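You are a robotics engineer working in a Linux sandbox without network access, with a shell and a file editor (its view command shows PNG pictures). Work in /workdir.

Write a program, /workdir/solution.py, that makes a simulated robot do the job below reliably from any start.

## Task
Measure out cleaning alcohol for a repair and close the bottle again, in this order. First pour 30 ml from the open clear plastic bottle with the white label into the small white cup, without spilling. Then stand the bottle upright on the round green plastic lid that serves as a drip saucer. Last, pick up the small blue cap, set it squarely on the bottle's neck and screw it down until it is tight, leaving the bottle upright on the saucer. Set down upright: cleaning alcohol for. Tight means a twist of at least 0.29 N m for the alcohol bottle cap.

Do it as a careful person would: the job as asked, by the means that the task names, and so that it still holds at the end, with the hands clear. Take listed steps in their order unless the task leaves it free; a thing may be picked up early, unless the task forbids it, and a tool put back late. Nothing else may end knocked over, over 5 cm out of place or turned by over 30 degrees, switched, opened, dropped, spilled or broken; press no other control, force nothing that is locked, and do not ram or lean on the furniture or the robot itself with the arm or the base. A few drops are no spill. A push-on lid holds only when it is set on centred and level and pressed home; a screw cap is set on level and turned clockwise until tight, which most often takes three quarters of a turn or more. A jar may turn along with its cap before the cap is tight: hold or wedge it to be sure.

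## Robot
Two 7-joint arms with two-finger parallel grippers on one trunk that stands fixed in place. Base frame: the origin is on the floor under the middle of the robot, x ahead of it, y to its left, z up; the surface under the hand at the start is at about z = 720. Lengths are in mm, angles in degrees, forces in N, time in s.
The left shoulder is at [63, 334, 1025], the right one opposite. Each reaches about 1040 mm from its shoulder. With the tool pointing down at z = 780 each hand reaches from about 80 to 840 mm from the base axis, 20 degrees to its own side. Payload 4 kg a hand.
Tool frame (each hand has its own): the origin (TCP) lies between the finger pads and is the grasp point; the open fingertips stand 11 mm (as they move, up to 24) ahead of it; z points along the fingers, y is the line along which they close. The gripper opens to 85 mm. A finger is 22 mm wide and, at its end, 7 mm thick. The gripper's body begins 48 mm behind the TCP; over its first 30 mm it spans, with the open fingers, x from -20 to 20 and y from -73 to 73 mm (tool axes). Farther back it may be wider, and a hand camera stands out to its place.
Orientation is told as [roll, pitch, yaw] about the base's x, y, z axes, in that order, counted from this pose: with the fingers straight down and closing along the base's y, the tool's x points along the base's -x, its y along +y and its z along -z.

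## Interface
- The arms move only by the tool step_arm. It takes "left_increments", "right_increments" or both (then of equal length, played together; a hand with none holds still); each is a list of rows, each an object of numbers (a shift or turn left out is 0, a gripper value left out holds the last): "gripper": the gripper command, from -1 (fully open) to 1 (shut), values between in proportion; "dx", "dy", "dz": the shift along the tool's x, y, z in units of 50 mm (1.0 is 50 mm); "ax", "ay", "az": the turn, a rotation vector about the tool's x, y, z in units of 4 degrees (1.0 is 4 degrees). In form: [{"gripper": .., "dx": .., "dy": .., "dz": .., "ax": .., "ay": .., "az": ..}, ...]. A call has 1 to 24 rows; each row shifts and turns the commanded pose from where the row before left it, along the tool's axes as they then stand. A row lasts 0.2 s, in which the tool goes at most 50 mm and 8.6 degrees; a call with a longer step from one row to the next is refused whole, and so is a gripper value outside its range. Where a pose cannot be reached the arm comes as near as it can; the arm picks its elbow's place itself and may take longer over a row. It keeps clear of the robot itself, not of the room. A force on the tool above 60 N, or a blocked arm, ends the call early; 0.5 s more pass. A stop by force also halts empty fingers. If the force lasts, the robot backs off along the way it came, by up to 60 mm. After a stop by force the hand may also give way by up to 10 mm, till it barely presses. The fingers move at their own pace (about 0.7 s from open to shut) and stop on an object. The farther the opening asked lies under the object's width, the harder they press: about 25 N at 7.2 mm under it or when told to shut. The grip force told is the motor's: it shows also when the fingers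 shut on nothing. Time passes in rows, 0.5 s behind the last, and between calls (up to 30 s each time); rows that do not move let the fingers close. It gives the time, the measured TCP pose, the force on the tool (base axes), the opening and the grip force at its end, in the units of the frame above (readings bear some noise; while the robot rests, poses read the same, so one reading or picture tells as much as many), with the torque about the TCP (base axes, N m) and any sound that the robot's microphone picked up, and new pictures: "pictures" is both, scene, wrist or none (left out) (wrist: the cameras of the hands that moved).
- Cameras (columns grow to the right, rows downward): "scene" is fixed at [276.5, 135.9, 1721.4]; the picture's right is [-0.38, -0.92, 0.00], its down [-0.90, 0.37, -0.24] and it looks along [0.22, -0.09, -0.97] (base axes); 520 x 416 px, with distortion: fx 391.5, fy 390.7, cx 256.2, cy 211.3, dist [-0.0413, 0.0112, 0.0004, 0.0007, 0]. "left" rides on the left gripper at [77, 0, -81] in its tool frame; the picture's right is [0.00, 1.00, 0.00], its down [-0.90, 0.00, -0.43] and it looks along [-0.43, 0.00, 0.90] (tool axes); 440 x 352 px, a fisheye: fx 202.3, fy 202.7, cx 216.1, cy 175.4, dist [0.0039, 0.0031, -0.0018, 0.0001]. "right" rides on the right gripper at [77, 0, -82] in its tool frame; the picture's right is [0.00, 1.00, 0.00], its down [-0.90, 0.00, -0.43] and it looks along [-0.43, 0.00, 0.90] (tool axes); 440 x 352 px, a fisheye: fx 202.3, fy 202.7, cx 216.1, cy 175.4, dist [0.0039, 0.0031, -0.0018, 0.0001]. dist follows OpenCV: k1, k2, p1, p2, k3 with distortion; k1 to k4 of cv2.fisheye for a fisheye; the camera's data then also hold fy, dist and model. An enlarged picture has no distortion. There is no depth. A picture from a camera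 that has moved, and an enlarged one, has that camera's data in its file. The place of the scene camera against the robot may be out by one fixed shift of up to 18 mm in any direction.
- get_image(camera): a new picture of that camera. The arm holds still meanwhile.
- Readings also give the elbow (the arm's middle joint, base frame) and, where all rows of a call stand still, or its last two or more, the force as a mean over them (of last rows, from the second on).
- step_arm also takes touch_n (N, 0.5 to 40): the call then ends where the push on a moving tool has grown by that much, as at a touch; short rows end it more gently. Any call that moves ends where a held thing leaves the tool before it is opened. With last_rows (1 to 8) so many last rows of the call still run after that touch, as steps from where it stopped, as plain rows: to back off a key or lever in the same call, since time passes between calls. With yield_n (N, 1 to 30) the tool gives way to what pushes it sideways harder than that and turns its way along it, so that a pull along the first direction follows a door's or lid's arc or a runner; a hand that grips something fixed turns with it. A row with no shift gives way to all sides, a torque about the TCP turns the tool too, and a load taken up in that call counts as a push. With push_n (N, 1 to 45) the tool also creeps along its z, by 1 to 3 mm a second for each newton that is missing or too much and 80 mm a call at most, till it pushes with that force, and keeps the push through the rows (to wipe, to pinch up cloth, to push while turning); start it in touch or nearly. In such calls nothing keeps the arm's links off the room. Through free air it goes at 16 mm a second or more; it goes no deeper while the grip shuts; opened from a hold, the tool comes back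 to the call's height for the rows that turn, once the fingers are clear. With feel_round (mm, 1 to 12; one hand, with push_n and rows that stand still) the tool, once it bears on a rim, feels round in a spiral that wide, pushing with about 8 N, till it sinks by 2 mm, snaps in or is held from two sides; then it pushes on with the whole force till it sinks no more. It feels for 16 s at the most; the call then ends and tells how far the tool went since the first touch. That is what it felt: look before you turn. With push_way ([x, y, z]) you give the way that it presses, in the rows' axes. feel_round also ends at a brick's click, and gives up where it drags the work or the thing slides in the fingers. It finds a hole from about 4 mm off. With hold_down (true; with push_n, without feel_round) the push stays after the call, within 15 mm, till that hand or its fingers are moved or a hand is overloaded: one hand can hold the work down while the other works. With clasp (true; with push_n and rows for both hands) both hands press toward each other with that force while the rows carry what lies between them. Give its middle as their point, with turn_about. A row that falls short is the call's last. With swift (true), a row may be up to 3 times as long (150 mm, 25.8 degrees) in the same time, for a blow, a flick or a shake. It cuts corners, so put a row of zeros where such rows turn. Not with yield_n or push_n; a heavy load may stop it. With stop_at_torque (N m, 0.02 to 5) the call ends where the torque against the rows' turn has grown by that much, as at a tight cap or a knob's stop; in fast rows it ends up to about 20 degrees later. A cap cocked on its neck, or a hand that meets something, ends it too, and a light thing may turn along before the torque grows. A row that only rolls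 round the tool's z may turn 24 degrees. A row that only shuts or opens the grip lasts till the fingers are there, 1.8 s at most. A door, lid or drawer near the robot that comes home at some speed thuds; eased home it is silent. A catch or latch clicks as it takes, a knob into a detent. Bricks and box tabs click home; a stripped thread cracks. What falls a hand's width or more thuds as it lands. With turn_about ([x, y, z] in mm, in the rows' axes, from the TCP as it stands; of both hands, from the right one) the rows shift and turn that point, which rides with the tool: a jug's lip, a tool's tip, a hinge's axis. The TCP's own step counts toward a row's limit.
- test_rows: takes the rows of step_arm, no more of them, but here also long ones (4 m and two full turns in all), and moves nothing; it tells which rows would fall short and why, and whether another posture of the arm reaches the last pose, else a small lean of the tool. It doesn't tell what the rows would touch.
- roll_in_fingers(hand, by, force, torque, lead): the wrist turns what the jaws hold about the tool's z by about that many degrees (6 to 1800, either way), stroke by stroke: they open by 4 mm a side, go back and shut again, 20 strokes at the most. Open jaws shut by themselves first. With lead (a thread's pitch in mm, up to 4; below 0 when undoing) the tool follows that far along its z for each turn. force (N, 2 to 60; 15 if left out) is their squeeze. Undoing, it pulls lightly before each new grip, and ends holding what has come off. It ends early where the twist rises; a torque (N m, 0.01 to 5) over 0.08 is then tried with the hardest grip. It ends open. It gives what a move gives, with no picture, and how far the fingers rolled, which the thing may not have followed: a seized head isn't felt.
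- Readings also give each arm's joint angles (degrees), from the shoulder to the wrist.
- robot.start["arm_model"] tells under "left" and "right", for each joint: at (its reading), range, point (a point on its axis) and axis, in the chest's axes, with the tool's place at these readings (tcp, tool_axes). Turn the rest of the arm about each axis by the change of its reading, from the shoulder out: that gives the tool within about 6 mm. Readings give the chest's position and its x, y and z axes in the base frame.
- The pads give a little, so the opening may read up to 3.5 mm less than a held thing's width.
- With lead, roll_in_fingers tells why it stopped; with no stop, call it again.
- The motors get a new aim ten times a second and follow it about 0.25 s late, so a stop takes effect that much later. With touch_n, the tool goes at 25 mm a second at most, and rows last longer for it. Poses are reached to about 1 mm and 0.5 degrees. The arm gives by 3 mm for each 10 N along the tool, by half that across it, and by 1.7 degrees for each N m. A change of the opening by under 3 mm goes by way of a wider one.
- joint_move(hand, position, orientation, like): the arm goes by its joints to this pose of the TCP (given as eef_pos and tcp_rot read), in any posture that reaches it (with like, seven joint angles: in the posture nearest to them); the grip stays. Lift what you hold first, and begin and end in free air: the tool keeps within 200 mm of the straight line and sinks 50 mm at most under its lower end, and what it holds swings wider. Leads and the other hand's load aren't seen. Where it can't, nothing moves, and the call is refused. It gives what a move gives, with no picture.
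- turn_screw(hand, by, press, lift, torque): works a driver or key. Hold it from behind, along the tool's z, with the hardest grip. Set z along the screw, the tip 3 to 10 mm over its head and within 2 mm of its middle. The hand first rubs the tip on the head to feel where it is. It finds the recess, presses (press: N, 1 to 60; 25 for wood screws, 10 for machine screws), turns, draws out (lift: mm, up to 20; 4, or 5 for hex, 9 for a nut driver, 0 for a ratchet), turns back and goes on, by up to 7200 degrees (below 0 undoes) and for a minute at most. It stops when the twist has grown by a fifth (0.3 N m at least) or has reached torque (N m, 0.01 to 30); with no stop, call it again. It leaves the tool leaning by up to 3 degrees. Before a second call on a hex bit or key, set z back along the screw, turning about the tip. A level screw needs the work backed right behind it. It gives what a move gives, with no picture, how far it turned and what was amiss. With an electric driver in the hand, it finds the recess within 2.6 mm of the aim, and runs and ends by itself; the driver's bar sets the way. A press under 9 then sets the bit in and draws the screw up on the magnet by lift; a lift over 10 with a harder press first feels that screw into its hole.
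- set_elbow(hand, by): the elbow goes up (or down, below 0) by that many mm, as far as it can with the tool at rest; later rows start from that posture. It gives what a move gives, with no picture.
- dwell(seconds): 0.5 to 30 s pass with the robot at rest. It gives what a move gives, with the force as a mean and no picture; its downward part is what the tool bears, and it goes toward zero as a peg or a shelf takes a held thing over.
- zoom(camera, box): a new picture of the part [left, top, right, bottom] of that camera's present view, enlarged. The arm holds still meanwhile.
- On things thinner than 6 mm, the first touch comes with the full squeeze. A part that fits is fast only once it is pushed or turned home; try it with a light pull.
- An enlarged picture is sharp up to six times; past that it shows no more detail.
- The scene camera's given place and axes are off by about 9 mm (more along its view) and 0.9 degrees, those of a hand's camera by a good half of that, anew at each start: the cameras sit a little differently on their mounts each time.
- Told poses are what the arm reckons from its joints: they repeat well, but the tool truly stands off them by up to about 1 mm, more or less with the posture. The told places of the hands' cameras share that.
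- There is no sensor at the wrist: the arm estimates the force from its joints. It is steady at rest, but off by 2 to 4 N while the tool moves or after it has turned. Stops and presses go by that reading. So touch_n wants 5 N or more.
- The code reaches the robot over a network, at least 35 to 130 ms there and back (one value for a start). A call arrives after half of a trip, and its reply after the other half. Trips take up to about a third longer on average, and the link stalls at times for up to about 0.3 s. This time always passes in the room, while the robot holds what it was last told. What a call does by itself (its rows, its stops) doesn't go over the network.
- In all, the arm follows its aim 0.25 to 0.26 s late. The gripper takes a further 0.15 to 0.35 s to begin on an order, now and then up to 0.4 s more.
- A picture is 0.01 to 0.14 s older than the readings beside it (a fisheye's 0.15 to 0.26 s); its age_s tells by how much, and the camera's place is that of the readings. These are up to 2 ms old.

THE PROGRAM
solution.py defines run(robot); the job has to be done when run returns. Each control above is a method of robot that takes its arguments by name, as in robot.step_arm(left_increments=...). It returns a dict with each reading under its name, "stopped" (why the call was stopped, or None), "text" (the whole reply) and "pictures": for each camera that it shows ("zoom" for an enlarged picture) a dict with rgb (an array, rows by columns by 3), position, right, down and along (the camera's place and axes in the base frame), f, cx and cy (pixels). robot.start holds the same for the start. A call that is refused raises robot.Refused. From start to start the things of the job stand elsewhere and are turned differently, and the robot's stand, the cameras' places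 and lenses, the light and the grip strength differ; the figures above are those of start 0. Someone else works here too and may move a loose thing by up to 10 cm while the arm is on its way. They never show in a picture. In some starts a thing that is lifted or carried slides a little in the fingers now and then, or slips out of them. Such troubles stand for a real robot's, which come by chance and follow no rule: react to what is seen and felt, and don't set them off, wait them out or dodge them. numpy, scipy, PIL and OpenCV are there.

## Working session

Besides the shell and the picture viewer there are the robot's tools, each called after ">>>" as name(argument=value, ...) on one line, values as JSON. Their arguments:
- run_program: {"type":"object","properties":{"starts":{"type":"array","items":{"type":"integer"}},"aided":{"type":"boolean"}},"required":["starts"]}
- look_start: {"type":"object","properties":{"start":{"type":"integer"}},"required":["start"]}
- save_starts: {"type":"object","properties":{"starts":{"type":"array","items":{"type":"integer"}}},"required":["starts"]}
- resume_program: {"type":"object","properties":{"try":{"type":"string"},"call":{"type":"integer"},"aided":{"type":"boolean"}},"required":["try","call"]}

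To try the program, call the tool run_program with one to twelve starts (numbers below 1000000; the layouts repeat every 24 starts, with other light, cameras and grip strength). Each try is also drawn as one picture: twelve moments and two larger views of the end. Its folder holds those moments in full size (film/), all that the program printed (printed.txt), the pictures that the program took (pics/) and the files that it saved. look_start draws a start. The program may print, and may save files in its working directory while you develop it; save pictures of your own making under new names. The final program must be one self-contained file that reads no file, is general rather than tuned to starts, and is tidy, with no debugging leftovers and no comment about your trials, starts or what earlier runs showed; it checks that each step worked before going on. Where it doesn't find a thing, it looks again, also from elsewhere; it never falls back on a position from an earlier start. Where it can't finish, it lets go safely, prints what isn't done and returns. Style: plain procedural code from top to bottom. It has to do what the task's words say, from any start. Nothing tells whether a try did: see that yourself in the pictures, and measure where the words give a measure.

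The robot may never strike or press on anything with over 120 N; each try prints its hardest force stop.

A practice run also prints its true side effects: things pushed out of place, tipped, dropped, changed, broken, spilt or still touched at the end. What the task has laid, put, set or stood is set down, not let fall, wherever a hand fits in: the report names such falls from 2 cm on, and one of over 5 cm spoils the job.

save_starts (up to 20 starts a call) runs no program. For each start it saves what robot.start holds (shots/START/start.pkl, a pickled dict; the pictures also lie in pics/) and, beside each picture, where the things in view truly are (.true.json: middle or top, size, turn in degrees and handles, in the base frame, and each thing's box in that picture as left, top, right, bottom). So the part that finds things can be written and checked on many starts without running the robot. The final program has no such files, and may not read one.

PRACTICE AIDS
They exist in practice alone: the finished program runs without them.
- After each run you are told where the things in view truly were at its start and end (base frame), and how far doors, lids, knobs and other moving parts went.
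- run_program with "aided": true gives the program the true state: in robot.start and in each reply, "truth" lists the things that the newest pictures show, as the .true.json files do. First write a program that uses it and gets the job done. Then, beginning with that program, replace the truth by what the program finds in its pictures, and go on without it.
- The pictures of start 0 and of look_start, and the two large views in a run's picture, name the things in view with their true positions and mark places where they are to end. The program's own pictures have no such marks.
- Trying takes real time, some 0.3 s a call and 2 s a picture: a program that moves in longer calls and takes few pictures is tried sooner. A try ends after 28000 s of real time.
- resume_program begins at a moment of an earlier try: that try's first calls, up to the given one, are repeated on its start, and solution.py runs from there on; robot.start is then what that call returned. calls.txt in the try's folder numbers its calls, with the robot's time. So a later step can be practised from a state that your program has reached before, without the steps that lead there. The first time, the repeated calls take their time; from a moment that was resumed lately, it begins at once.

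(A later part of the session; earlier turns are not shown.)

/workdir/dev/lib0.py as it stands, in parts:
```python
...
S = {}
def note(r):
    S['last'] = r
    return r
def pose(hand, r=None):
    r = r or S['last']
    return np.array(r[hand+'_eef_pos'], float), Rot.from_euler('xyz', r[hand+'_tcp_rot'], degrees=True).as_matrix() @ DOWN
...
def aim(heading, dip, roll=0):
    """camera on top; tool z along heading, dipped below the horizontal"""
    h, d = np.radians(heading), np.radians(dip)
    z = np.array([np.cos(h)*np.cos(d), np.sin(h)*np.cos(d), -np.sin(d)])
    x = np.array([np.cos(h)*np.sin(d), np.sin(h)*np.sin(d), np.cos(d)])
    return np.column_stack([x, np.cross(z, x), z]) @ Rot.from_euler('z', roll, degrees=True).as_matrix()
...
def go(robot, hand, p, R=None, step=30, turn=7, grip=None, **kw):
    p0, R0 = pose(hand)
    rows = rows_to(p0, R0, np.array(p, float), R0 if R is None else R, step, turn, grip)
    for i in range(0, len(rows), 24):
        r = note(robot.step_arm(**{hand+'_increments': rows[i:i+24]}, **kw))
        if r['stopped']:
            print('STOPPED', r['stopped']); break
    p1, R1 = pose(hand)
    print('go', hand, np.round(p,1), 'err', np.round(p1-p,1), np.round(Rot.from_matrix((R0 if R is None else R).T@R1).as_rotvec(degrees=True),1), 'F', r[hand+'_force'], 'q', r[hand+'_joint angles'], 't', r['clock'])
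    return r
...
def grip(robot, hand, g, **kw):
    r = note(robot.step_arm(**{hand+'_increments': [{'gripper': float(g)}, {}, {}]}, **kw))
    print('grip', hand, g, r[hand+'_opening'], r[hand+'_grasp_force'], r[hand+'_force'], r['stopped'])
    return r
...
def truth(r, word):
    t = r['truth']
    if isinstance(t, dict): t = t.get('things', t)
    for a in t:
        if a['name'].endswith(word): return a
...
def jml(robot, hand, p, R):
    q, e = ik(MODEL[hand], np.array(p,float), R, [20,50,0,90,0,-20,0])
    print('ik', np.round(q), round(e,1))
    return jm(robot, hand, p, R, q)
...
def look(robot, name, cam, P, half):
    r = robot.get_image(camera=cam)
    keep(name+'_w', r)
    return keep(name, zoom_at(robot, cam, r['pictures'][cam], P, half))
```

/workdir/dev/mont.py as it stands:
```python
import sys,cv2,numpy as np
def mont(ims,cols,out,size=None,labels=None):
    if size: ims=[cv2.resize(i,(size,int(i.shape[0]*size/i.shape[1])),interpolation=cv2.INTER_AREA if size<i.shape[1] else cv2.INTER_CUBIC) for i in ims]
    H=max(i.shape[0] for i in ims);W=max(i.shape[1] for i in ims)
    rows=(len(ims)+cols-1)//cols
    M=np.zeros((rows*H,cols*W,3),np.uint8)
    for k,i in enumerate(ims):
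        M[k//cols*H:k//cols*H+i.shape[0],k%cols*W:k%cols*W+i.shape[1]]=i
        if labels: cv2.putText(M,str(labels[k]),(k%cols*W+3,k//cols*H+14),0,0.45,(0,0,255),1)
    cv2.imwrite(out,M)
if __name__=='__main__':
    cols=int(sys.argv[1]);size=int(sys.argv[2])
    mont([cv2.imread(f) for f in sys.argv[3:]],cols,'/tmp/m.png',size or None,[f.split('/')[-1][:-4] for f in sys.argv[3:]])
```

View /tmp/m.png

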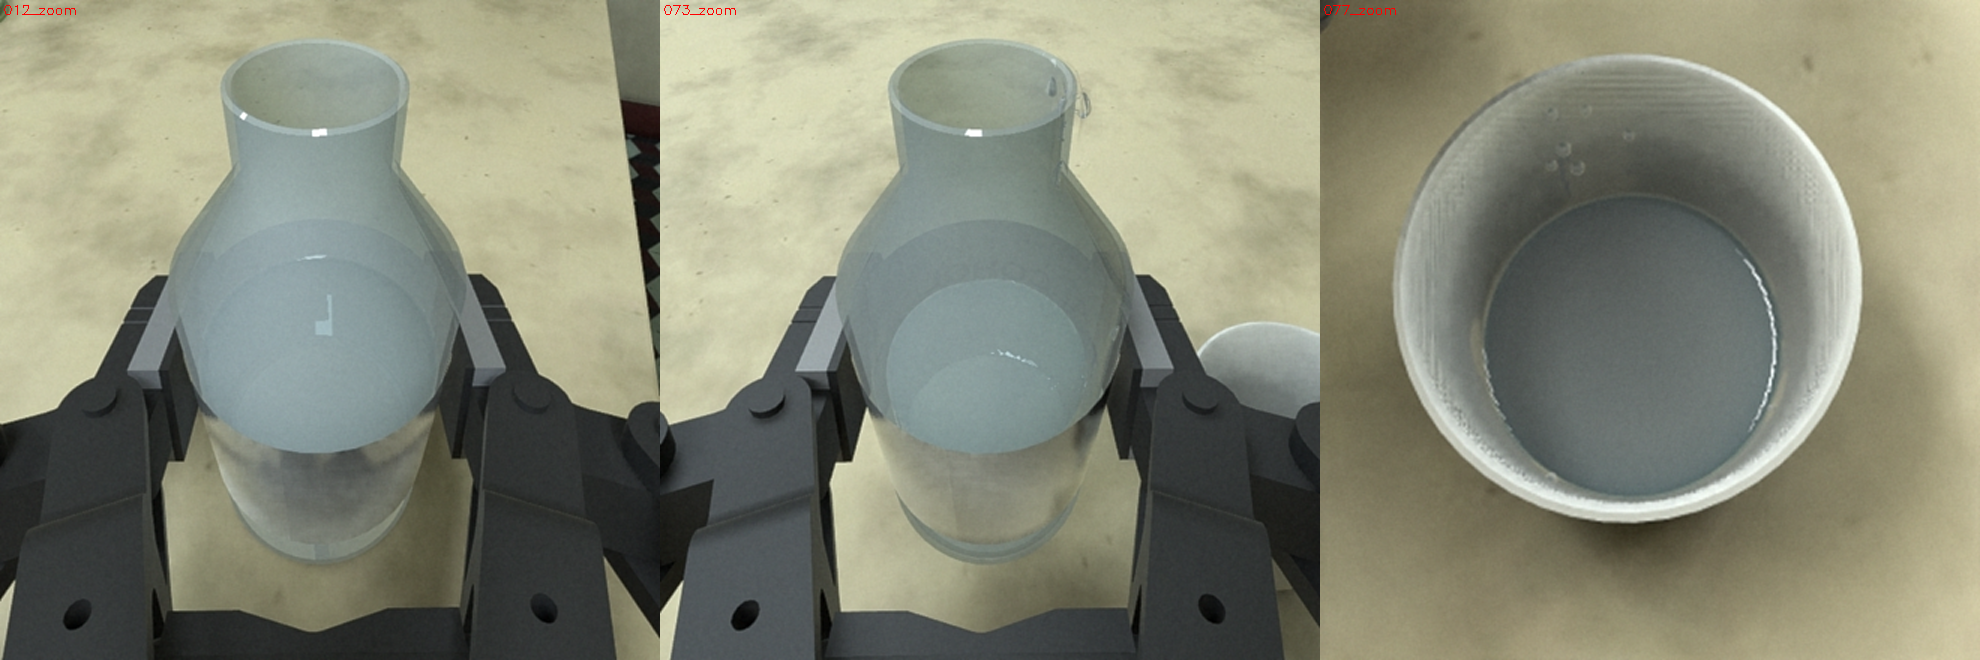

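```bash
cd /workdir; cat dev/lib0.py > solution.py; cat >> solution.py <<'E'
def run(robot):
    note(robot.start)
    B = np.array([665.3,321.1,754.5]); C=np.array([550,-105,720.]); U=np.array([651,241,720.]); L=np.array([748,26,720.])
    Z = np.array([0,0,1.])
    p, R = pose('left')
    foot = R.T@(B-p)
    W = np.array([640,-30,720.])
    d = (L-W)/np.linalg.norm(L-W); hd = np.degrees(np.arctan2(d[1],d[0]))
    R = aim(hd, 50)
    tip = np.array([-11,0,24.])
    go(robot, 'right', L+Z*150, R, grip=0.9)
    go(robot, 'right', L-d*25+Z*20-R@tip, R)
    r = go(robot, 'right', L-d*25+Z*-6-R@tip, R, step=1.5, touch_n=6)
    p, _ = pose('right'); print('tip', p+R@tip)
    go(robot, 'right', p+Z*5, R)
    go(robot, 'right', p+Z*2, R)
    go(robot, 'right', p+Z*2+W-L-d*20, R, step=6)
    r = look(robot, 'drag', 'right', W, 70); print(truth(r,'lid'))
    p, _ = pose('right'); print('tip', p+R@tip)
    go(robot, 'right', p+d*10+Z*3, R)
    go(robot, 'right', p+d*10+Z*100, R)
    R = aim(25, 90)
    go(robot, 'right', C+Z*100, R, grip=0.0)
    r = look(robot, 'cap0', 'right', C, 30); print(truth(r,'cap'), truth(r,'lid'))
    r = robot.get_image(camera='right'); W = np.array(truth(r,'lid')['centre']); print(W); W[2]=720
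    go(robot, 'right', C+Z*35, R, grip=0.15)
    go(robot, 'right', C+Z*30, R)
    go(robot, 'right', C+Z*15, R, step=1, touch_n=6)
    p, _ = pose('right')
    go(robot, 'right', p+Z*4, R)
    go(robot, 'right', C*[1,1,0]+Z*(p[2]+1.3), R)
    r = look(robot, 'cap1', 'right', C, 25)
    grip(robot, 'right', 1)
    print(pose('right')[0])
    r = look(robot, 'cap2', 'right', C, 25); print(truth(r,'cap'))
    go(robot, 'right', C+Z*60, R, step=5)
    r = look(robot, 'cap3', 'right', C+Z*36, 25); print(truth(r,'cap'), S['last']['right_opening'])
    go(robot, 'right', C+Z*200+[0,-50,0], R)
    # bottle
    R1 = aim(-45, 15)
    go(robot, 'left', pose('left')[0]+Z*40)
    go(robot, 'left', W+Z*75-R1@foot, R1, step=15, turn=3)
    go(robot, 'left', W+Z*15-R1@foot, R1, step=10, turn=3)
    go(robot, 'left', W+Z*-8-R1@foot, R1, step=1, touch_n=6)
    p, R = pose('left'); print('foot', p+R@foot)
    grip(robot, 'left', -1)
    r = look(robot, 'set', 'left', W+Z*70, 40); print(truth(r,'bottle'), truth(r,'lid'))
    B = np.array(truth(r,'bottle')['centre']); B[2]=truth(r,'bottle')['foot_top_z'][0]
    R1 = aim(-45, 8)
    go(robot, 'left', B+Z*52-R1[:,2]*10, R1, step=5)
    go(robot, 'left', B+Z*52-R1[:,2]*10, R1, step=5)
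    grip(robot,'left',-0.35)
    grip(robot,'left',1)
    r = look(robot, 'hold', 'left', W+Z*100, 40); print(truth(r,'bottle'), truth(r,'lid'))
    R = aim(-45, 90)
    go(robot, 'right', B+Z*220, R)
    go(robot, 'right', B+Z*165, R, step=10)
    r = look(robot, 'hover', 'right', B+Z*122, 25); print(truth(r,'cap'))
    r = look(robot, 'hoverl', 'left', B+Z*125, 25); print(truth(r,'cap'))
    go(robot, 'right', B+Z*145, R, step=10)
    r = look(robot, 'hover2', 'right', B+Z*115, 25); print(truth(r,'cap'))
    r = look(robot, 'hoverl2', 'left', B+Z*115, 25); print(truth(r,'cap'), truth(r,'bottle'))
    robot.dwell(seconds=0.5)
E
```

```text
(no output)
```

>>> resume_program(try="006_start0", call=63, aided=true)

```text
start 0: the program ran to its end; ended at 141 s after 53 calls; force stops 0; side effects: alcohol is still touched; picture: runs/007_start0/film.png
truly, at the start (base frame, mm): cleaning alcohol bottle middle [400.0, 193.0, 777.0], turned 6.0 degrees; parts washing cup middle [651.0, 241.0, 745.0], turned -153.0 degrees; green plastic lid middle [748.0, 26.0, 724.0], turned 176.0 degrees; alcohol bottle cap middle [550.0, -105.0, 721.0], turned 90.0 degrees; blackened fuse middle [550.0, -255.0, 723.0], turned 100.0 degrees; glass fuse middle [500.0, -255.0, 723.0], turned 100.0 degrees; dusting brush middle [548.0, -415.0, 724.0], turned 10.0 degrees
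truly, at the end (base frame, mm): cleaning alcohol bottle middle [701.0, 91.0, 780.0], turned 32.0 degrees; parts washing cup middle [651.0, 241.0, 745.0], turned -153.0 degrees; green plastic lid middle [701.0, 91.0, 724.0], turned 175.0 degrees; alcohol bottle cap middle [553.0, -110.0, 721.0], turned 90.0 degrees; blackened fuse middle [550.0, -255.0, 723.0], turned 100.0 degrees; glass fuse middle [500.0, -255.0, 723.0], turned 100.0 degrees; spares drawer middle [456.0, 220.0, 556.0], slid to 0.0 (shut 0.0, open 280.0); dusting brush middle [548.0, -415.0, 724.0], turned 10.0 degrees
truly, parts that move: spares drawer slides from 0 (shut) to 280 (open) mm: 0 at the start, 0 to 0 on the way, 0 at the end; tool drawer slides from 0 (shut) to 280 (open) mm: 0 at the start, 0 to 0 on the way, 0 at the end
e on the tool changed by as much as was asked; the commanded pose now lies on the row's line, as far along as the tool got
go left [699.2  93.4 767.7] err [ 0.4 -0.3 10.6] [ 0.4  0.1 -0.2] F [0.2, 1.0, 1.7] q [-18.9, 77.1, -32.6, 103.4, 45.7, -49.3, 21.0] t 128.0
foot [701.40245464  90.55549091 722.62678713]
grip left -1 84.7 0.0 [0.0, 0.6, 0.4] None
{'name': 'cleaning alcohol bottle', 'centre': [701.0, 91.0, 780.0], 'size': [50.0, 50.0, 115.0], 'yaw': 32.0, 'tilt': 0, 'foot_top_z': [723.0, 838.0]} {'name': 'green plastic lid', 'centre': [701.0, 91.0, 724.0], 'size': [112.0, 112.0, 9.0], 'yaw': 175.0, 'tilt': 0, 'foot_top_z': [720.0, 729.0]}
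go left [694.   98.  776.4] err [0.1 0.3 0.6] [-0.4 -0.1 -0.1] F [0.2, 0.3, -0.3] q [-21.5, 82.7, -32.9, 101.9, 53.3, -55.7, 21.2] t 130.5
go left [694.   98.  776.4] err [ 0.1  0.1 -1.2] [0.1 0.3 0.1] F [0.4, 1.4, 0.6] q [-21.3, 83.3, -32.9, 101.9, 52.7, -56.6, 22.2] t 131.2
grip left -0.35 58.0 0.1 [-0.1, 0.6, 0.6] None
grip left 1 48.8 24.7 [0.5, 0.6, 0.7] None
{'name': 'cleaning alcohol bottle', 'centre': [701.0, 91.0, 780.0], 'size': [50.0, 50.0, 115.0], 'yaw': 32.0, 'tilt': 0, 'foot_top_z': [723.0, 838.0]} {'name': 'green plastic lid', 'centre': [701.0, 91.0, 724.0], 'size': [112.0, 112.0, 9.0], 'yaw': 175.0, 'tilt': 0, 'foot_top_z': [720.0, 729.0]}
go right [701.  91. 943.] err [ -90.1 -145.9  -14.1] [  0.4   0.1 -41.7] F [1.6, -0.5, -0.8] q [52.7, 74.7, 105.8, 57.8, 94.9, -111.1, -175.2] t 137.7
go right [701.  91. 888.] err [ -90.  -146.2   41.4] [  0.   -0.  -41.7] F [1.4, 0.0, -1.0] q [52.5, 74.6, 105.7, 57.2, 95.1, -111.3, -175.5] t 138.4
{'name': 'alcohol bottle cap', 'centre': [553.0, -110.0, 721.0], 'size': [27.0, 27.0, 3.0], 'yaw': 90.0, 'tilt': 0, 'foot_top_z': [720.0, 723.0]}
{'name': 'alcohol bottle cap', 'centre': [553.0, -110.0, 721.0], 'size': [27.0, 27.0, 3.0], 'yaw': 90.0, 'tilt': 0, 'foot_top_z': [720.0, 723.0]}
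go right [701.  91. 868.] err [ -90.  -146.2   61.4] [  0.1  -0.  -41.7] F [1.3, 0.4, -0.9] q [52.5, 74.6, 105.7, 57.4, 95.0, -111.3, -175.4] t 139.5
{'name': 'alcohol bottle cap', 'centre': [553.0, -110.0, 721.0], 'size': [27.0, 27.0, 3.0], 'yaw': 90.0, 'tilt': 0, 'foot_top_z': [720.0, 723.0]}
{'name': 'alcohol bottle cap', 'centre': [553.0, -110.0, 721.0], 'size': [27.0, 27.0, 3.0], 'yaw': 90.0, 'tilt': 0, 'foot_top_z': [720.0, 723.0]} {'name': 'cleaning alcohol bottle', 'centre': [701.0, 91.0, 780.0], 'size': [50.0, 50.0, 115.0], 'yaw': 32.0, 'tilt': 0, 'foot_top_z': [723.0, 838.0]}
```

```bash
cd /workdir/runs/007_start0; head -32 printed.txt | cut -c1-230; cat calls.txt | tr '\n' ';' | tail -c 1500; cd pics;  python3 /workdir/dev/mont.py 4 360 $(ls *zoom.png | head -7)
```

```text
go right [748.  26. 870.] err [-0.5  0.1  0.3] [-0.1  0.1  0.3] F [-4.8, 4.3, -0.6] q [46.7, 54.2, 37.8, 77.5, 109.2, -27.0, -128.5] t 88.3
go right [719.6  11.3 765.5] err [ 0.5 -0.5 -1.4] [ 0.1 -0.1 -0.1] F [-4.0, 3.2, -2.1] q [40.8, 59.1, 24.2, 86.1, 73.8, -16.1, -87.0] t 89.9
STOPPED stopped in row 17 (right hand): the force on the tool changed by as much as was asked; the commanded pose now lies on the row's line, as far along as the tool got
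go right [719.6  11.3 739.5] err [ 0.2 -0.6  6.1] [ 0.1 -0.1 -0.1] F [0.6, 0.1, 4.2] q [41.6, 61.5, 25.5, 85.9, 68.1, -17.5, -82.6] t 93.7
tip [726.01464904  13.92241061 720.14426966]
go right [719.8  10.7 750.6] err [-0.2  0.1 -0.5] [-0.5  0.2  0. ] F [1.3, 0.2, 1.5] q [42.3, 61.0, 26.0, 86.4, 67.0, -17.0, -82.1] t 94.5
go right [719.8  10.7 747.6] err [-0.2  0.1  0.4] [ 0.1 -0.1 -0.1] F [1.3, -0.3, 1.7] q [41.4, 61.1, 25.1, 86.0, 68.5, -17.1, -82.8] t 95.2
go right [594.  -54.5 747.6] err [-0.1 -0.2  0.5] [-0.  -0.1  0.2] F [1.6, 1.0, 1.9] q [55.0, 58.2, 41.1, 116.2, 40.4, -38.3, -59.1] t 100.6
{'name': 'green plastic lid', 'centre': [701.0, 91.0, 724.0], 'size': [112.0, 112.0, 9.0], 'yaw': 175.0, 'tilt': 0, 'foot_top_z': [720.0, 729.0]}
tip [600.11464904 -51.47758939 722.64426966]
go right [602.8 -50.1 751.1] err [0.3 0.6 0.7] [-0.  -0.2  0.2] F [-0.9, -0.8, 1.2] q [54.2, 57.6, 40.2, 114.2, 42.0, -36.3, -60.3] t 101.4
go right [602.8 -50.1 848.1] err [-0.6 -1.  -0.5] [0.2 0.4 0. ] F [-0.5, 0.8, 0.8] q [51.7, 41.7, 36.4, 114.3, 57.9, -24.4, -67.8] t 102.7
go right [ 550. -105.  820.] err [0.4 0.1 1. ] [-0.2 -0.   0.3] F [3.9, 1.0, 0.5] q [50.5, 51.3, 47.3, 85.5, 139.4, -61.3, -149.3] t 105.6
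{'name': 'alcohol bottle cap', 'centre': [550.0, -105.0, 721.0], 'size': [27.0, 27.0, 3.0], 'yaw': 90.0, 'tilt': 0, 'foot_top_z': [720.0, 723.0]} {'name': 'green plastic lid', 'centre': [701.0, 91.0, 724.0], 'size': [112.0, 112.0,
[701.  91. 724.]
go right [ 550. -105.  755.] err [-0.5  0.  -1. ] [ 0.1  0.1 -0.2] F [3.1, 1.2, 1.9] q [48.8, 57.0, 43.9, 87.7, 134.2, -54.4, -145.1] t 107.3
go right [ 550. -105.  750.] err [-0.1  0.2  0.3] [ 0.1 -0.  -0.1] F [0.9, -0.1, 2.3] q [48.7, 57.4, 43.7, 87.7, 133.9, -54.1, -145.0] t 108.1
STOPPED stopped in row 12 (right hand): the force on the tool changed by as much as was asked; the commanded pose now lies on the row's line, as far along as the tool got
go right [ 550. -105.  735.] err [0.4 0.6 7.9] [ 0.1 -0.  -0.2] F [2.3, -1.3, 0.8] q [48.6, 58.2, 43.4, 87.6, 133.4, -53.5, -144.7] t 111.0
go right [ 550.4 -104.4  746.9] err [ 0.  -0.4  0.3] [-0.3 -0.3  0.3] F [3.0, -1.2, -0.6] q [48.9, 58.1, 44.1, 87.1, 133.9, -54.5, -145.8] t 111.7
go right [ 550.  -105.   744.2] err [-0.2 -0.1 -0.2] [ 0.1 -0.  -0.1] F [1.9, -0.8, 0.1] q [48.6, 58.0, 43.5, 87.8, 133.3, -53.6, -144.7] t 112.5
grip right 1 0.0 15.3 [2.0, -0.6, 5.4] None
[ 550.4 -103.9  746.7]
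{'name': 'alcohol bottle cap', 'centre': [554.0, -109.0, 721.0], 'size': [27.0, 27.0, 3.0], 'yaw': 90.0, 'tilt': 0, 'foot_top_z': [720.0, 723.0]}
STOPPED stopped in row 3 (right hand): the held thing left the tool; the commanded pose is now the measured one
go right [ 550. -105.  780.] err [ -0.8  -0.4 -29.4] [ 0.1 -0.  -0.1] F [0.9, -0.6, -2.2] q [48.9, 57.4, 44.0, 87.8, 133.7, -54.2, -144.8] t 115.3
{'name': 'alcohol bottle cap', 'centre': [553.0, -110.0, 721.0], 'size': [27.0, 27.0, 3.0], 'yaw': 90.0, 'tilt': 0, 'foot_top_z': [720.0, 723.0]} 0.0
go right [ 550. -155.  920.] err [ 0.3 -0.1  0.4] [ 0.1  0.2 -0.1] F [0.2, 1.3, -2.6] q [48.7, 42.2, 52.9, 83.4, 145.4, -71.4, -146.9] t 117.1
go left [662.9 321.5 850.1] err [-0.2 -0.6  0. ] [-0.  -0.1 -0. ] F [0.5, 3.6, -0.9] q [-30.0, 64.5, -28.5, 129.2, 16.9, -74.6, 28.8] t 118.1
go left [699.2  93.4 850.7] err [ 0.5 -0.  -0.3] [-0.1 -0.1  0.3] F [-0.7, 3.8, -0.2] q [-20.4, 67.5, -35.5, 107.4, 43.8, -44.6, 17.8] t 121.9
go left [699.2  93.4 790.7] err [-0.6  0.3  0.1] [-0.1  0.1 -0.2] F [-1.3, 3.4, 0.3] q [-19.5, 75.5, -33.1, 104.1, 46.2, -48.2, 20.0] t 123.8
STOPPED stopped in row 18 (left hand): the force on the tool changed by as much as was asked; the commanded pose now lies on the row's line, as far along as the tool got
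et_image;38 60.2 s zoom;39 62.8 s dwell;40 64.3 s step_arm;41 64.4 s get_image;42 64.4 s zoom;43 64.5 s get_image;44 64.5 s zoom;45 67.1 s dwell;46 68.6 s step_arm;47 68.6 s get_image;48 68.7 s zoom;49 71.2 s dwell;50 72.8 s step_arm;51 72.8 s get_image;52 72.8 s zoom;53 72.9 s get_image;54 72.9 s zoom;55 75.5 s dwell;56 77.0 s step_arm;57 77.0 s get_image;58 77.1 s zoom;59 79.6 s dwell;60 84.4 s step_arm;61 84.4 s get_image;62 84.5 s zoom;63 86.3 s step_arm;64 88.3 s step_arm;65 89.9 s step_arm;66 93.7 s step_arm;67 94.5 s step_arm;68 95.2 s step_arm;69 100.6 s step_arm;70 100.6 s get_image;71 100.7 s zoom;72 101.4 s step_arm;73 102.7 s step_arm;74 105.6 s step_arm;75 105.6 s get_image;76 105.6 s zoom;77 105.7 s get_image;78 107.3 s step_arm;79 108.1 s step_arm;80 111.0 s step_arm;81 111.7 s step_arm;82 112.5 s step_arm;83 112.5 s get_image;84 112.5 s zoom;85 114.1 s step_arm;86 114.1 s get_image;87 114.2 s zoom;88 115.3 s step_arm;89 115.3 s get_image;90 115.4 s zoom;91 117.1 s step_arm;92 118.1 s step_arm;93 121.9 s step_arm;94 123.8 s step_arm;95 128.0 s step_arm;96 129.5 s step_arm;97 129.5 s get_image;98 129.6 s zoom;99 130.5 s step_arm;100 131.2 s step_arm;101 133.0 s step_arm;102 135.2 s step_arm;103 135.3 s get_image;104 135.3 s zoom;105 137.7 s step_arm;106 138.4 s step_arm;107 138.4 s get_image;108 138.5 s zoom;109 138.5 s get_image;110 138.6 s zoom;111 139.5 s step_arm;112 139.5 s get_image;113 139.6 s zoom;114 139.6 s get_image;115 139.7 s zoom;116 140.7 s dwell;
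```

View /tmp/m.png

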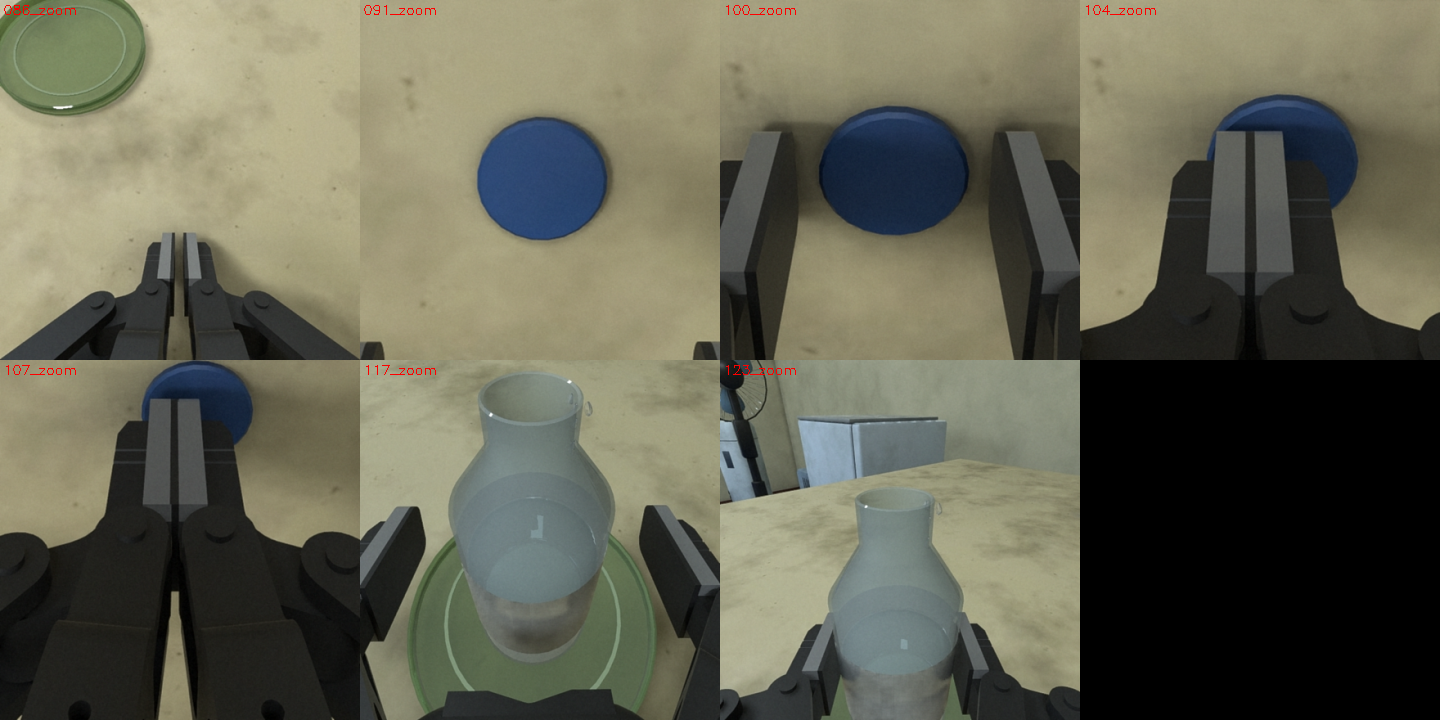

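View /workdir/runs/007_start0/film.png

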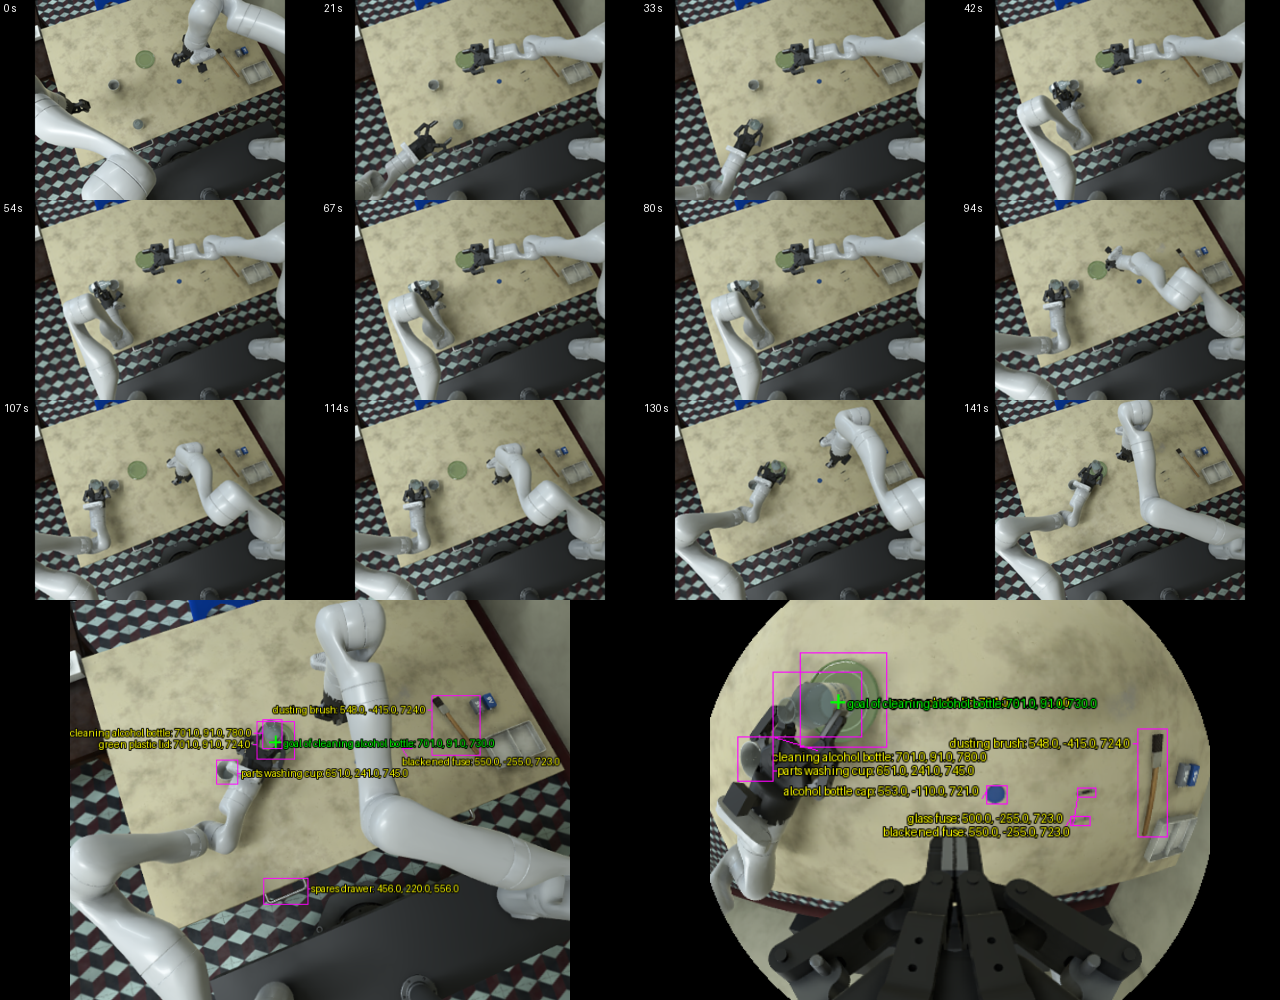

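```bash
cd /workdir; cat dev/lib0.py > solution.py; cat >> solution.py <<'E'
def run(robot):
    note(robot.start)
    Z = np.array([0,0,1.])
    C=np.array([550,-105,720.])
    R = aim(25, 90)
    go(robot, 'right', C+Z*150, R)
    jml(robot, 'right', C+Z*150, R)
    for k,(push, w) in enumerate([(5,24),(5,22),(5,19),(3,0),(8,0)]):
        go(robot, 'right', C+Z*35, R, grip=0.2)
        go(robot, 'right', C+Z*28, R)
        go(robot, 'right', C+Z*15, R, step=1, touch_n=6)
        r = note(robot.step_arm(right_increments=[{}]*5+[{'gripper':1-w/42.5}]+[{}]*6, push_n=push))
        print('CLOSE', push, w, r['right_eef_pos'], r['right_opening'], r['right_grasp_force'], r['right_force'], r['stopped'])
        r = look(robot, 'cap2_%d'%k, 'right', C, 20); print(truth(r,'cap'))
        go(robot, 'right', C+Z*40, R, step=3)
        r = look(robot, 'cap3_%d'%k, 'right', C+Z*16, 20); print(truth(r,'cap'), S['last']['right_opening'], S['last']['right_grasp_force'], pose('right')[0])
        go(robot, 'right', C+Z*25, R, step=3)
        grip(robot, 'right', 0.2)
        go(robot, 'right', C+Z*60, R)
        r = robot.get_image(camera='right'); C = np.array(truth(r,'cap')['centre']); C[2]=720
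E
```

```text
(no output)
```

>>> resume_program(try="007_start0", call=79, aided=true)

```text
start 0: the program ran to its end; ended at 187 s after 67 calls; force stops 0; side effects: alcohol is still touched; picture: runs/008_start0/film.png
truly, at the start (base frame, mm): cleaning alcohol bottle middle [400.0, 193.0, 777.0], turned 6.0 degrees; parts washing cup middle [651.0, 241.0, 745.0], turned -153.0 degrees; green plastic lid middle [748.0, 26.0, 724.0], turned 176.0 degrees; alcohol bottle cap middle [550.0, -105.0, 721.0], turned 90.0 degrees; blackened fuse middle [550.0, -255.0, 723.0], turned 100.0 degrees; glass fuse middle [500.0, -255.0, 723.0], turned 100.0 degrees; dusting brush middle [548.0, -415.0, 724.0], turned 10.0 degrees
truly, at the end (base frame, mm): cleaning alcohol bottle middle [665.0, 320.0, 812.0], turned 66.0 degrees; parts washing cup middle [651.0, 241.0, 745.0], turned -153.0 degrees; green plastic lid middle [701.0, 91.0, 724.0], turned 175.0 degrees; alcohol bottle cap middle [554.0, -122.0, 721.0], turned 85.0 degrees; blackened fuse middle [550.0, -255.0, 723.0], turned 100.0 degrees; dusting brush middle [548.0, -415.0, 724.0], turned 10.0 degrees; tool drawer middle [456.0, -340.0, 556.0], slid to 0.0 (shut 0.0, open 280.0); spares drawer middle [456.0, 220.0, 556.0], slid to 0.0 (shut 0.0, open 280.0); grey 9 V battery middle [578.0, -500.0, 728.0], turned -180.0 degrees; blue 9 V battery middle [578.0, -540.0, 728.0], turned -180.0 degrees; sorting tray middle [430.0, -540.0, 731.0], turned 90.0 degrees
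truly, parts that move: spares drawer slides from 0 (shut) to 280 (open) mm: 0 at the start, 0 to 0 on the way, 0 at the end; tool drawer slides from 0 (shut) to 280 (open) mm: 0 at the start, 0 to 0 on the way, 0 at the end
0.  735.] err [0.6 0.4 8.3] [ 0.1  0.2 -0.1] F [-1.1, -0.8, 1.1] q [23.7, 51.3, -0.5, 87.2, 0.4, 41.4, 0.8] t 165.8
CLOSE 3 0 [551.1, -109.2, 746.8] 0.0 15.6 [2.0, 0.0, 3.7] None
{'name': 'alcohol bottle cap', 'centre': [552.0, -115.0, 721.0], 'size': [27.0, 27.0, 3.0], 'yaw': 86.0, 'tilt': 0, 'foot_top_z': [720.0, 723.0]}
STOPPED stopped in row 3 (right hand): the held thing left the tool; the commanded pose is now the measured one
go right [ 550. -110.  760.] err [ -0.2  -0.1 -10. ] [ 0.1  0.1 -0.1] F [1.4, -0.2, 1.2] q [23.7, 50.6, -0.5, 87.2, 0.5, 42.1, 0.7] t 170.5
{'name': 'alcohol bottle cap', 'centre': [552.0, -115.0, 721.0], 'size': [27.0, 27.0, 3.0], 'yaw': 86.0, 'tilt': 0, 'foot_top_z': [720.0, 723.0]} 0.0 18.9 [ 549.8 -110.1  750. ]
go right [ 550. -110.  745.] err [0.4 0.3 1.7] [ 0.1  0.2 -0.1] F [-0.8, -1.5, 4.6] q [23.7, 50.9, -0.5, 87.1, 0.5, 41.8, 0.7] t 171.5
grip right 0.2 34.0 0.0 [0.8, -0.7, 3.8] None
go right [ 550. -110.  780.] err [-0.8 -1.  -0.3] [ 0.   0.1 -0.1] F [0.7, -1.1, -1.4] q [23.7, 47.6, -0.5, 86.7, 0.6, 45.6, 0.6] t 174.0
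go right [ 554. -121.  755.] err [ 0.4  0.8 -0.2] [-0.  -0.2 -0. ] F [1.1, -1.3, -0.8] q [22.5, 50.2, -0.6, 86.7, 0.7, 43.2, 1.6] t 174.8
go right [ 554. -121.  748.] err [ 0.3 -0.8 -0.5] [-0.1 -0.3  0.1] F [1.5, -1.5, 0.6] q [22.4, 51.0, -0.5, 86.8, 0.7, 42.5, 1.6] t 175.5
STOPPED stopped in row 9 (right hand): the force on the tool changed by as much as was asked; the commanded pose now lies on the row's line, as far along as the tool got
go right [ 554. -121.  735.] err [ 0.1 -0.5  8.1] [ 0. -0. -0.] F [0.9, 1.4, 0.0] q [22.4, 51.2, -0.6, 87.3, 0.7, 41.4, 1.7] t 178.0
CLOSE 8 0 [555.0, -120.8, 743.8] 27.6 25.0 [-1.1, 0.5, 7.4] None
{'name': 'alcohol bottle cap', 'centre': [555.0, -121.0, 722.0], 'size': [27.0, 27.0, 3.0], 'yaw': 85.0, 'tilt': 1, 'foot_top_z': [720.0, 724.0]}
go right [ 554. -121.  760.] err [-1.6 -0.9 -4.9] [-0.1 -0.   0. ] F [-0.4, 0.6, -2.9] q [22.5, 49.9, -0.6, 87.6, 0.8, 42.5, 1.6] t 183.1
{'name': 'alcohol bottle cap', 'centre': [552.0, -122.0, 733.0], 'size': [27.0, 27.0, 3.0], 'yaw': 85.0, 'tilt': 1, 'foot_top_z': [731.0, 735.0]} 27.6 24.7 [ 552.4 -121.9  755.1]
go right [ 554. -121.  745.] err [ 0.6 -0.1  0.1] [ 0. -0. -0.] F [-0.4, 0.7, -1.3] q [22.5, 51.1, -0.6, 87.2, 0.8, 41.7, 1.6] t 184.6
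grip right 0.2 34.4 0.2 [-0.8, 0.8, -1.0] None
go right [ 554. -121.  780.] err [ 0.2  0.5 -0.4] [ 0.3 -0.1  0. ] F [-1.3, 0.7, -1.9] q [22.1, 47.8, -1.0, 86.3, 0.6, 46.1, 1.9] t 187.0
```

```bash
cd /workdir/runs/008_start0; grep -v '^go' printed.txt | grep -v 'force on the tool' | cut -c1-230; cd pics;  python3 /workdir/dev/mont.py 5 300 $(ls *zoom.png | tail -10)
```

```text
ik [25. 40. -0. 82.  0. 58.  0.] 0.0
jm right [ 550. -105.  870.] err [0.  0.3 0.2] [-0.1  0.1  0.3] q [24.9, 40.3, 0.4, 81.6, -0.2, 58.0, 0.3] t 121.2 None
CLOSE 5 24 [550.3, -105.3, 743.7] 27.6 9.4 [-1.1, -0.2, 4.7] None
{'name': 'alcohol bottle cap', 'centre': [551.0, -106.0, 722.0], 'size': [27.0, 27.0, 3.0], 'yaw': 90.0, 'tilt': 1, 'foot_top_z': [720.0, 723.0]}
{'name': 'alcohol bottle cap', 'centre': [549.0, -105.0, 736.0], 'size': [27.0, 27.0, 3.0], 'yaw': 90.0, 'tilt': 1, 'foot_top_z': [734.0, 738.0]} 27.6 9.1 [ 549.6 -104.4  758. ]
grip right 0.2 34.0 0.0 [-0.7, 0.8, 0.3] None
CLOSE 5 22 [549.4, -105.6, 743.8] 27.6 14.3 [-0.7, -2.3, 5.8] None
{'name': 'alcohol bottle cap', 'centre': [550.0, -106.0, 722.0], 'size': [27.0, 27.0, 3.0], 'yaw': 90.0, 'tilt': 1, 'foot_top_z': [720.0, 724.0]}
{'name': 'alcohol bottle cap', 'centre': [549.0, -106.0, 736.0], 'size': [27.0, 27.0, 3.0], 'yaw': 89.0, 'tilt': 1, 'foot_top_z': [734.0, 737.0]} 27.6 14.1 [ 549.1 -105.8  757.8]
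grip right 0.2 33.6 0.1 [0.2, 0.3, -1.2] None
CLOSE 5 19 [549.8, -105.2, 747.3] 17.3 0.1 [0.2, 0.2, 0.7] stopped in row 7 (right hand): the held thing left the tool; the commanded pose is now the measured one
{'name': 'alcohol bottle cap', 'centre': [550.0, -109.0, 722.0], 'size': [27.0, 27.0, 3.0], 'yaw': 89.0, 'tilt': 1, 'foot_top_z': [720.0, 723.0]}
{'name': 'alcohol bottle cap', 'centre': [550.0, -109.0, 721.0], 'size': [27.0, 27.0, 3.0], 'yaw': 89.0, 'tilt': 0, 'foot_top_z': [720.0, 723.0]} 19.2 0.1 [ 548.6 -105.8  759.4]
grip right 0.2 34.0 0.0 [0.7, 1.6, 1.2] None
CLOSE 3 0 [551.1, -109.2, 746.8] 0.0 15.6 [2.0, 0.0, 3.7] None
{'name': 'alcohol bottle cap', 'centre': [552.0, -115.0, 721.0], 'size': [27.0, 27.0, 3.0], 'yaw': 86.0, 'tilt': 0, 'foot_top_z': [720.0, 723.0]}
STOPPED stopped in row 3 (right hand): the held thing left the tool; the commanded pose is now the measured one
{'name': 'alcohol bottle cap', 'centre': [552.0, -115.0, 721.0], 'size': [27.0, 27.0, 3.0], 'yaw': 86.0, 'tilt': 0, 'foot_top_z': [720.0, 723.0]} 0.0 18.9 [ 549.8 -110.1  750. ]
grip right 0.2 34.0 0.0 [0.8, -0.7, 3.8] None
CLOSE 8 0 [555.0, -120.8, 743.8] 27.6 25.0 [-1.1, 0.5, 7.4] None
{'name': 'alcohol bottle cap', 'centre': [555.0, -121.0, 722.0], 'size': [27.0, 27.0, 3.0], 'yaw': 85.0, 'tilt': 1, 'foot_top_z': [720.0, 724.0]}
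{'name': 'alcohol bottle cap', 'centre': [552.0, -122.0, 733.0], 'size': [27.0, 27.0, 3.0], 'yaw': 85.0, 'tilt': 1, 'foot_top_z': [731.0, 735.0]} 27.6 24.7 [ 552.4 -121.9  755.1]
grip right 0.2 34.4 0.2 [-0.8, 0.8, -1.0] None
```

View /tmp/m.png

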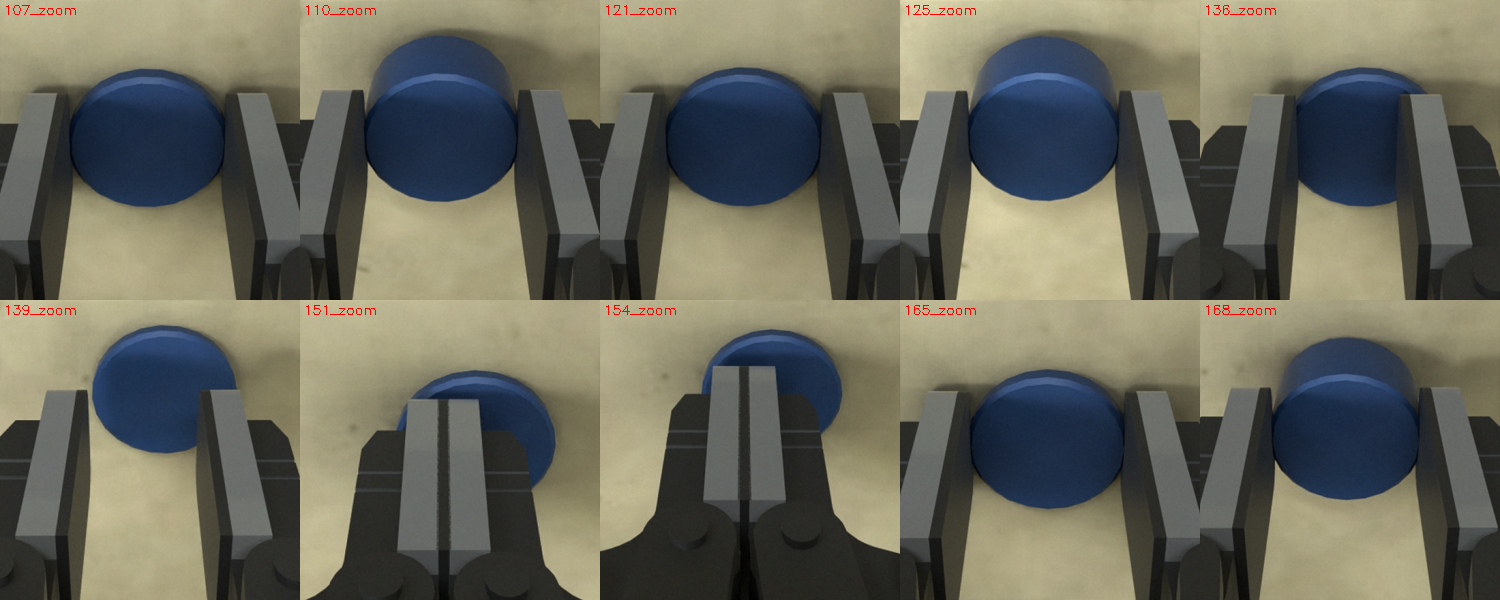

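```bash
cd /workdir; cat dev/lib0.py > solution.py; cat >> solution.py <<'E'
def run(robot):
    note(robot.start)
    B = np.array([665.3,321.1,754.5]); C=np.array([550,-105,720.]); U=np.array([651,241,720.]); L=np.array([701,91,720.])
    Z = np.array([0,0,1.])
    p, R = pose('left')
    foot = R.T@(B-p)
    W = np.array([620,10,720.])
    d = (L-W)/np.linalg.norm(L-W); hd = np.degrees(np.arctan2(d[1],d[0]))
    R = aim(hd, 50)
    tip = np.array([-11,0,24.])
    jml(robot, 'right', L+Z*150, R)
    go(robot, 'right', L-d*25+Z*20-R@tip, R)
    r = go(robot, 'right', L-d*25+Z*-6-R@tip, R, step=1.5, touch_n=6)
    p, _ = pose('right'); print('tip', p+R@tip)
    go(robot, 'right', p+Z*5, R)
    go(robot, 'right', p+Z*1.5, R)
    go(robot, 'right', p+Z*1.5+W-L-d*20, R, step=6)
    r = look(robot, 'drag', 'right', W, 70); print(truth(r,'lid'))
    p, _ = pose('right'); print('tip', p+R@tip)
    go(robot, 'right', p+d*10+Z*3, R)
    go(robot, 'right', p+d*10+Z*100, R)
    R = aim(25, 90)
    jml(robot, 'right', C+Z*120, R)
    r = robot.get_image(camera='right'); W = np.array(truth(r,'lid')['centre']); print(W); W[2]=720
    go(robot, 'right', C+Z*35, R, grip=0.2)
    go(robot, 'right', C+Z*28, R)
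    go(robot, 'right', C+Z*15, R, step=1, touch_n=6)
    r = note(robot.step_arm(right_increments=[{}]*5+[{'gripper':1-23/42.5}]+[{}]*6, push_n=7))
    print('CLOSE', r['right_eef_pos'], r['right_opening'], r['right_grasp_force'], r['right_force'], r['stopped'])
    go(robot, 'right', C+Z*60, R, step=5)
    r = look(robot, 'cap3', 'right', C+Z*36, 25); print(truth(r,'cap'), S['last']['right_opening'], pose('right')[0])
    go(robot, 'right', C+Z*200+[0,-100,0], R)
    # bottle
    R1 = aim(-45, 15)
    go(robot, 'left', pose('left')[0]+Z*40)
    go(robot, 'left', W+Z*75-R1@foot, R1, step=15, turn=3)
    go(robot, 'left', W+Z*15-R1@foot, R1, step=10, turn=3)
    go(robot, 'left', W+Z*-8-R1@foot, R1, step=1, touch_n=6)
    p, R = pose('left'); print('foot', p+R@foot)
    grip(robot, 'left', -1)
    r = look(robot, 'set', 'left', W+Z*70, 40); print(truth(r,'bottle'), truth(r,'lid'))
    B = np.array(truth(r,'bottle')['centre']); B[2]=truth(r,'bottle')['foot_top_z'][0]
    R1 = aim(-45, 8)
    go(robot, 'left', B+Z*52-R1[:,2]*10, R1, step=5)
    go(robot, 'left', B+Z*52-R1[:,2]*10, R1, step=5)
    grip(robot,'left',-0.35)
    grip(robot,'left',1)
    r = look(robot, 'hold', 'left', W+Z*100, 40); print(truth(r,'bottle'), truth(r,'lid'))
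    B = np.array(truth(r,'bottle')['centre']); B[2]=truth(r,'bottle')['foot_top_z'][0]
    R = aim(-45, 90)
    go(robot, 'right', B+Z*220, R)
    go(robot, 'right', B+Z*175, R, step=10)
    r = look(robot, 'hover', 'right', B+Z*122, 25); print(truth(r,'cap'))
    r = look(robot, 'hoverl', 'left', B+Z*125, 25); print(truth(r,'cap'))
    go(robot, 'right', B+Z*155, R, step=10)
    r = look(robot, 'hover2', 'right', B+Z*115, 25); print(truth(r,'cap'))
    r = look(robot, 'hoverl2', 'left', B+Z*115, 25); print(truth(r,'cap'), truth(r,'bottle'))
    robot.dwell(seconds=0.5)
E
sed -i "s/print('STOPPED', r\['stopped'\])/print('STOPPED', r['stopped'][:90])/" solution.py dev/lib0.py
```

```text
(no output)
```

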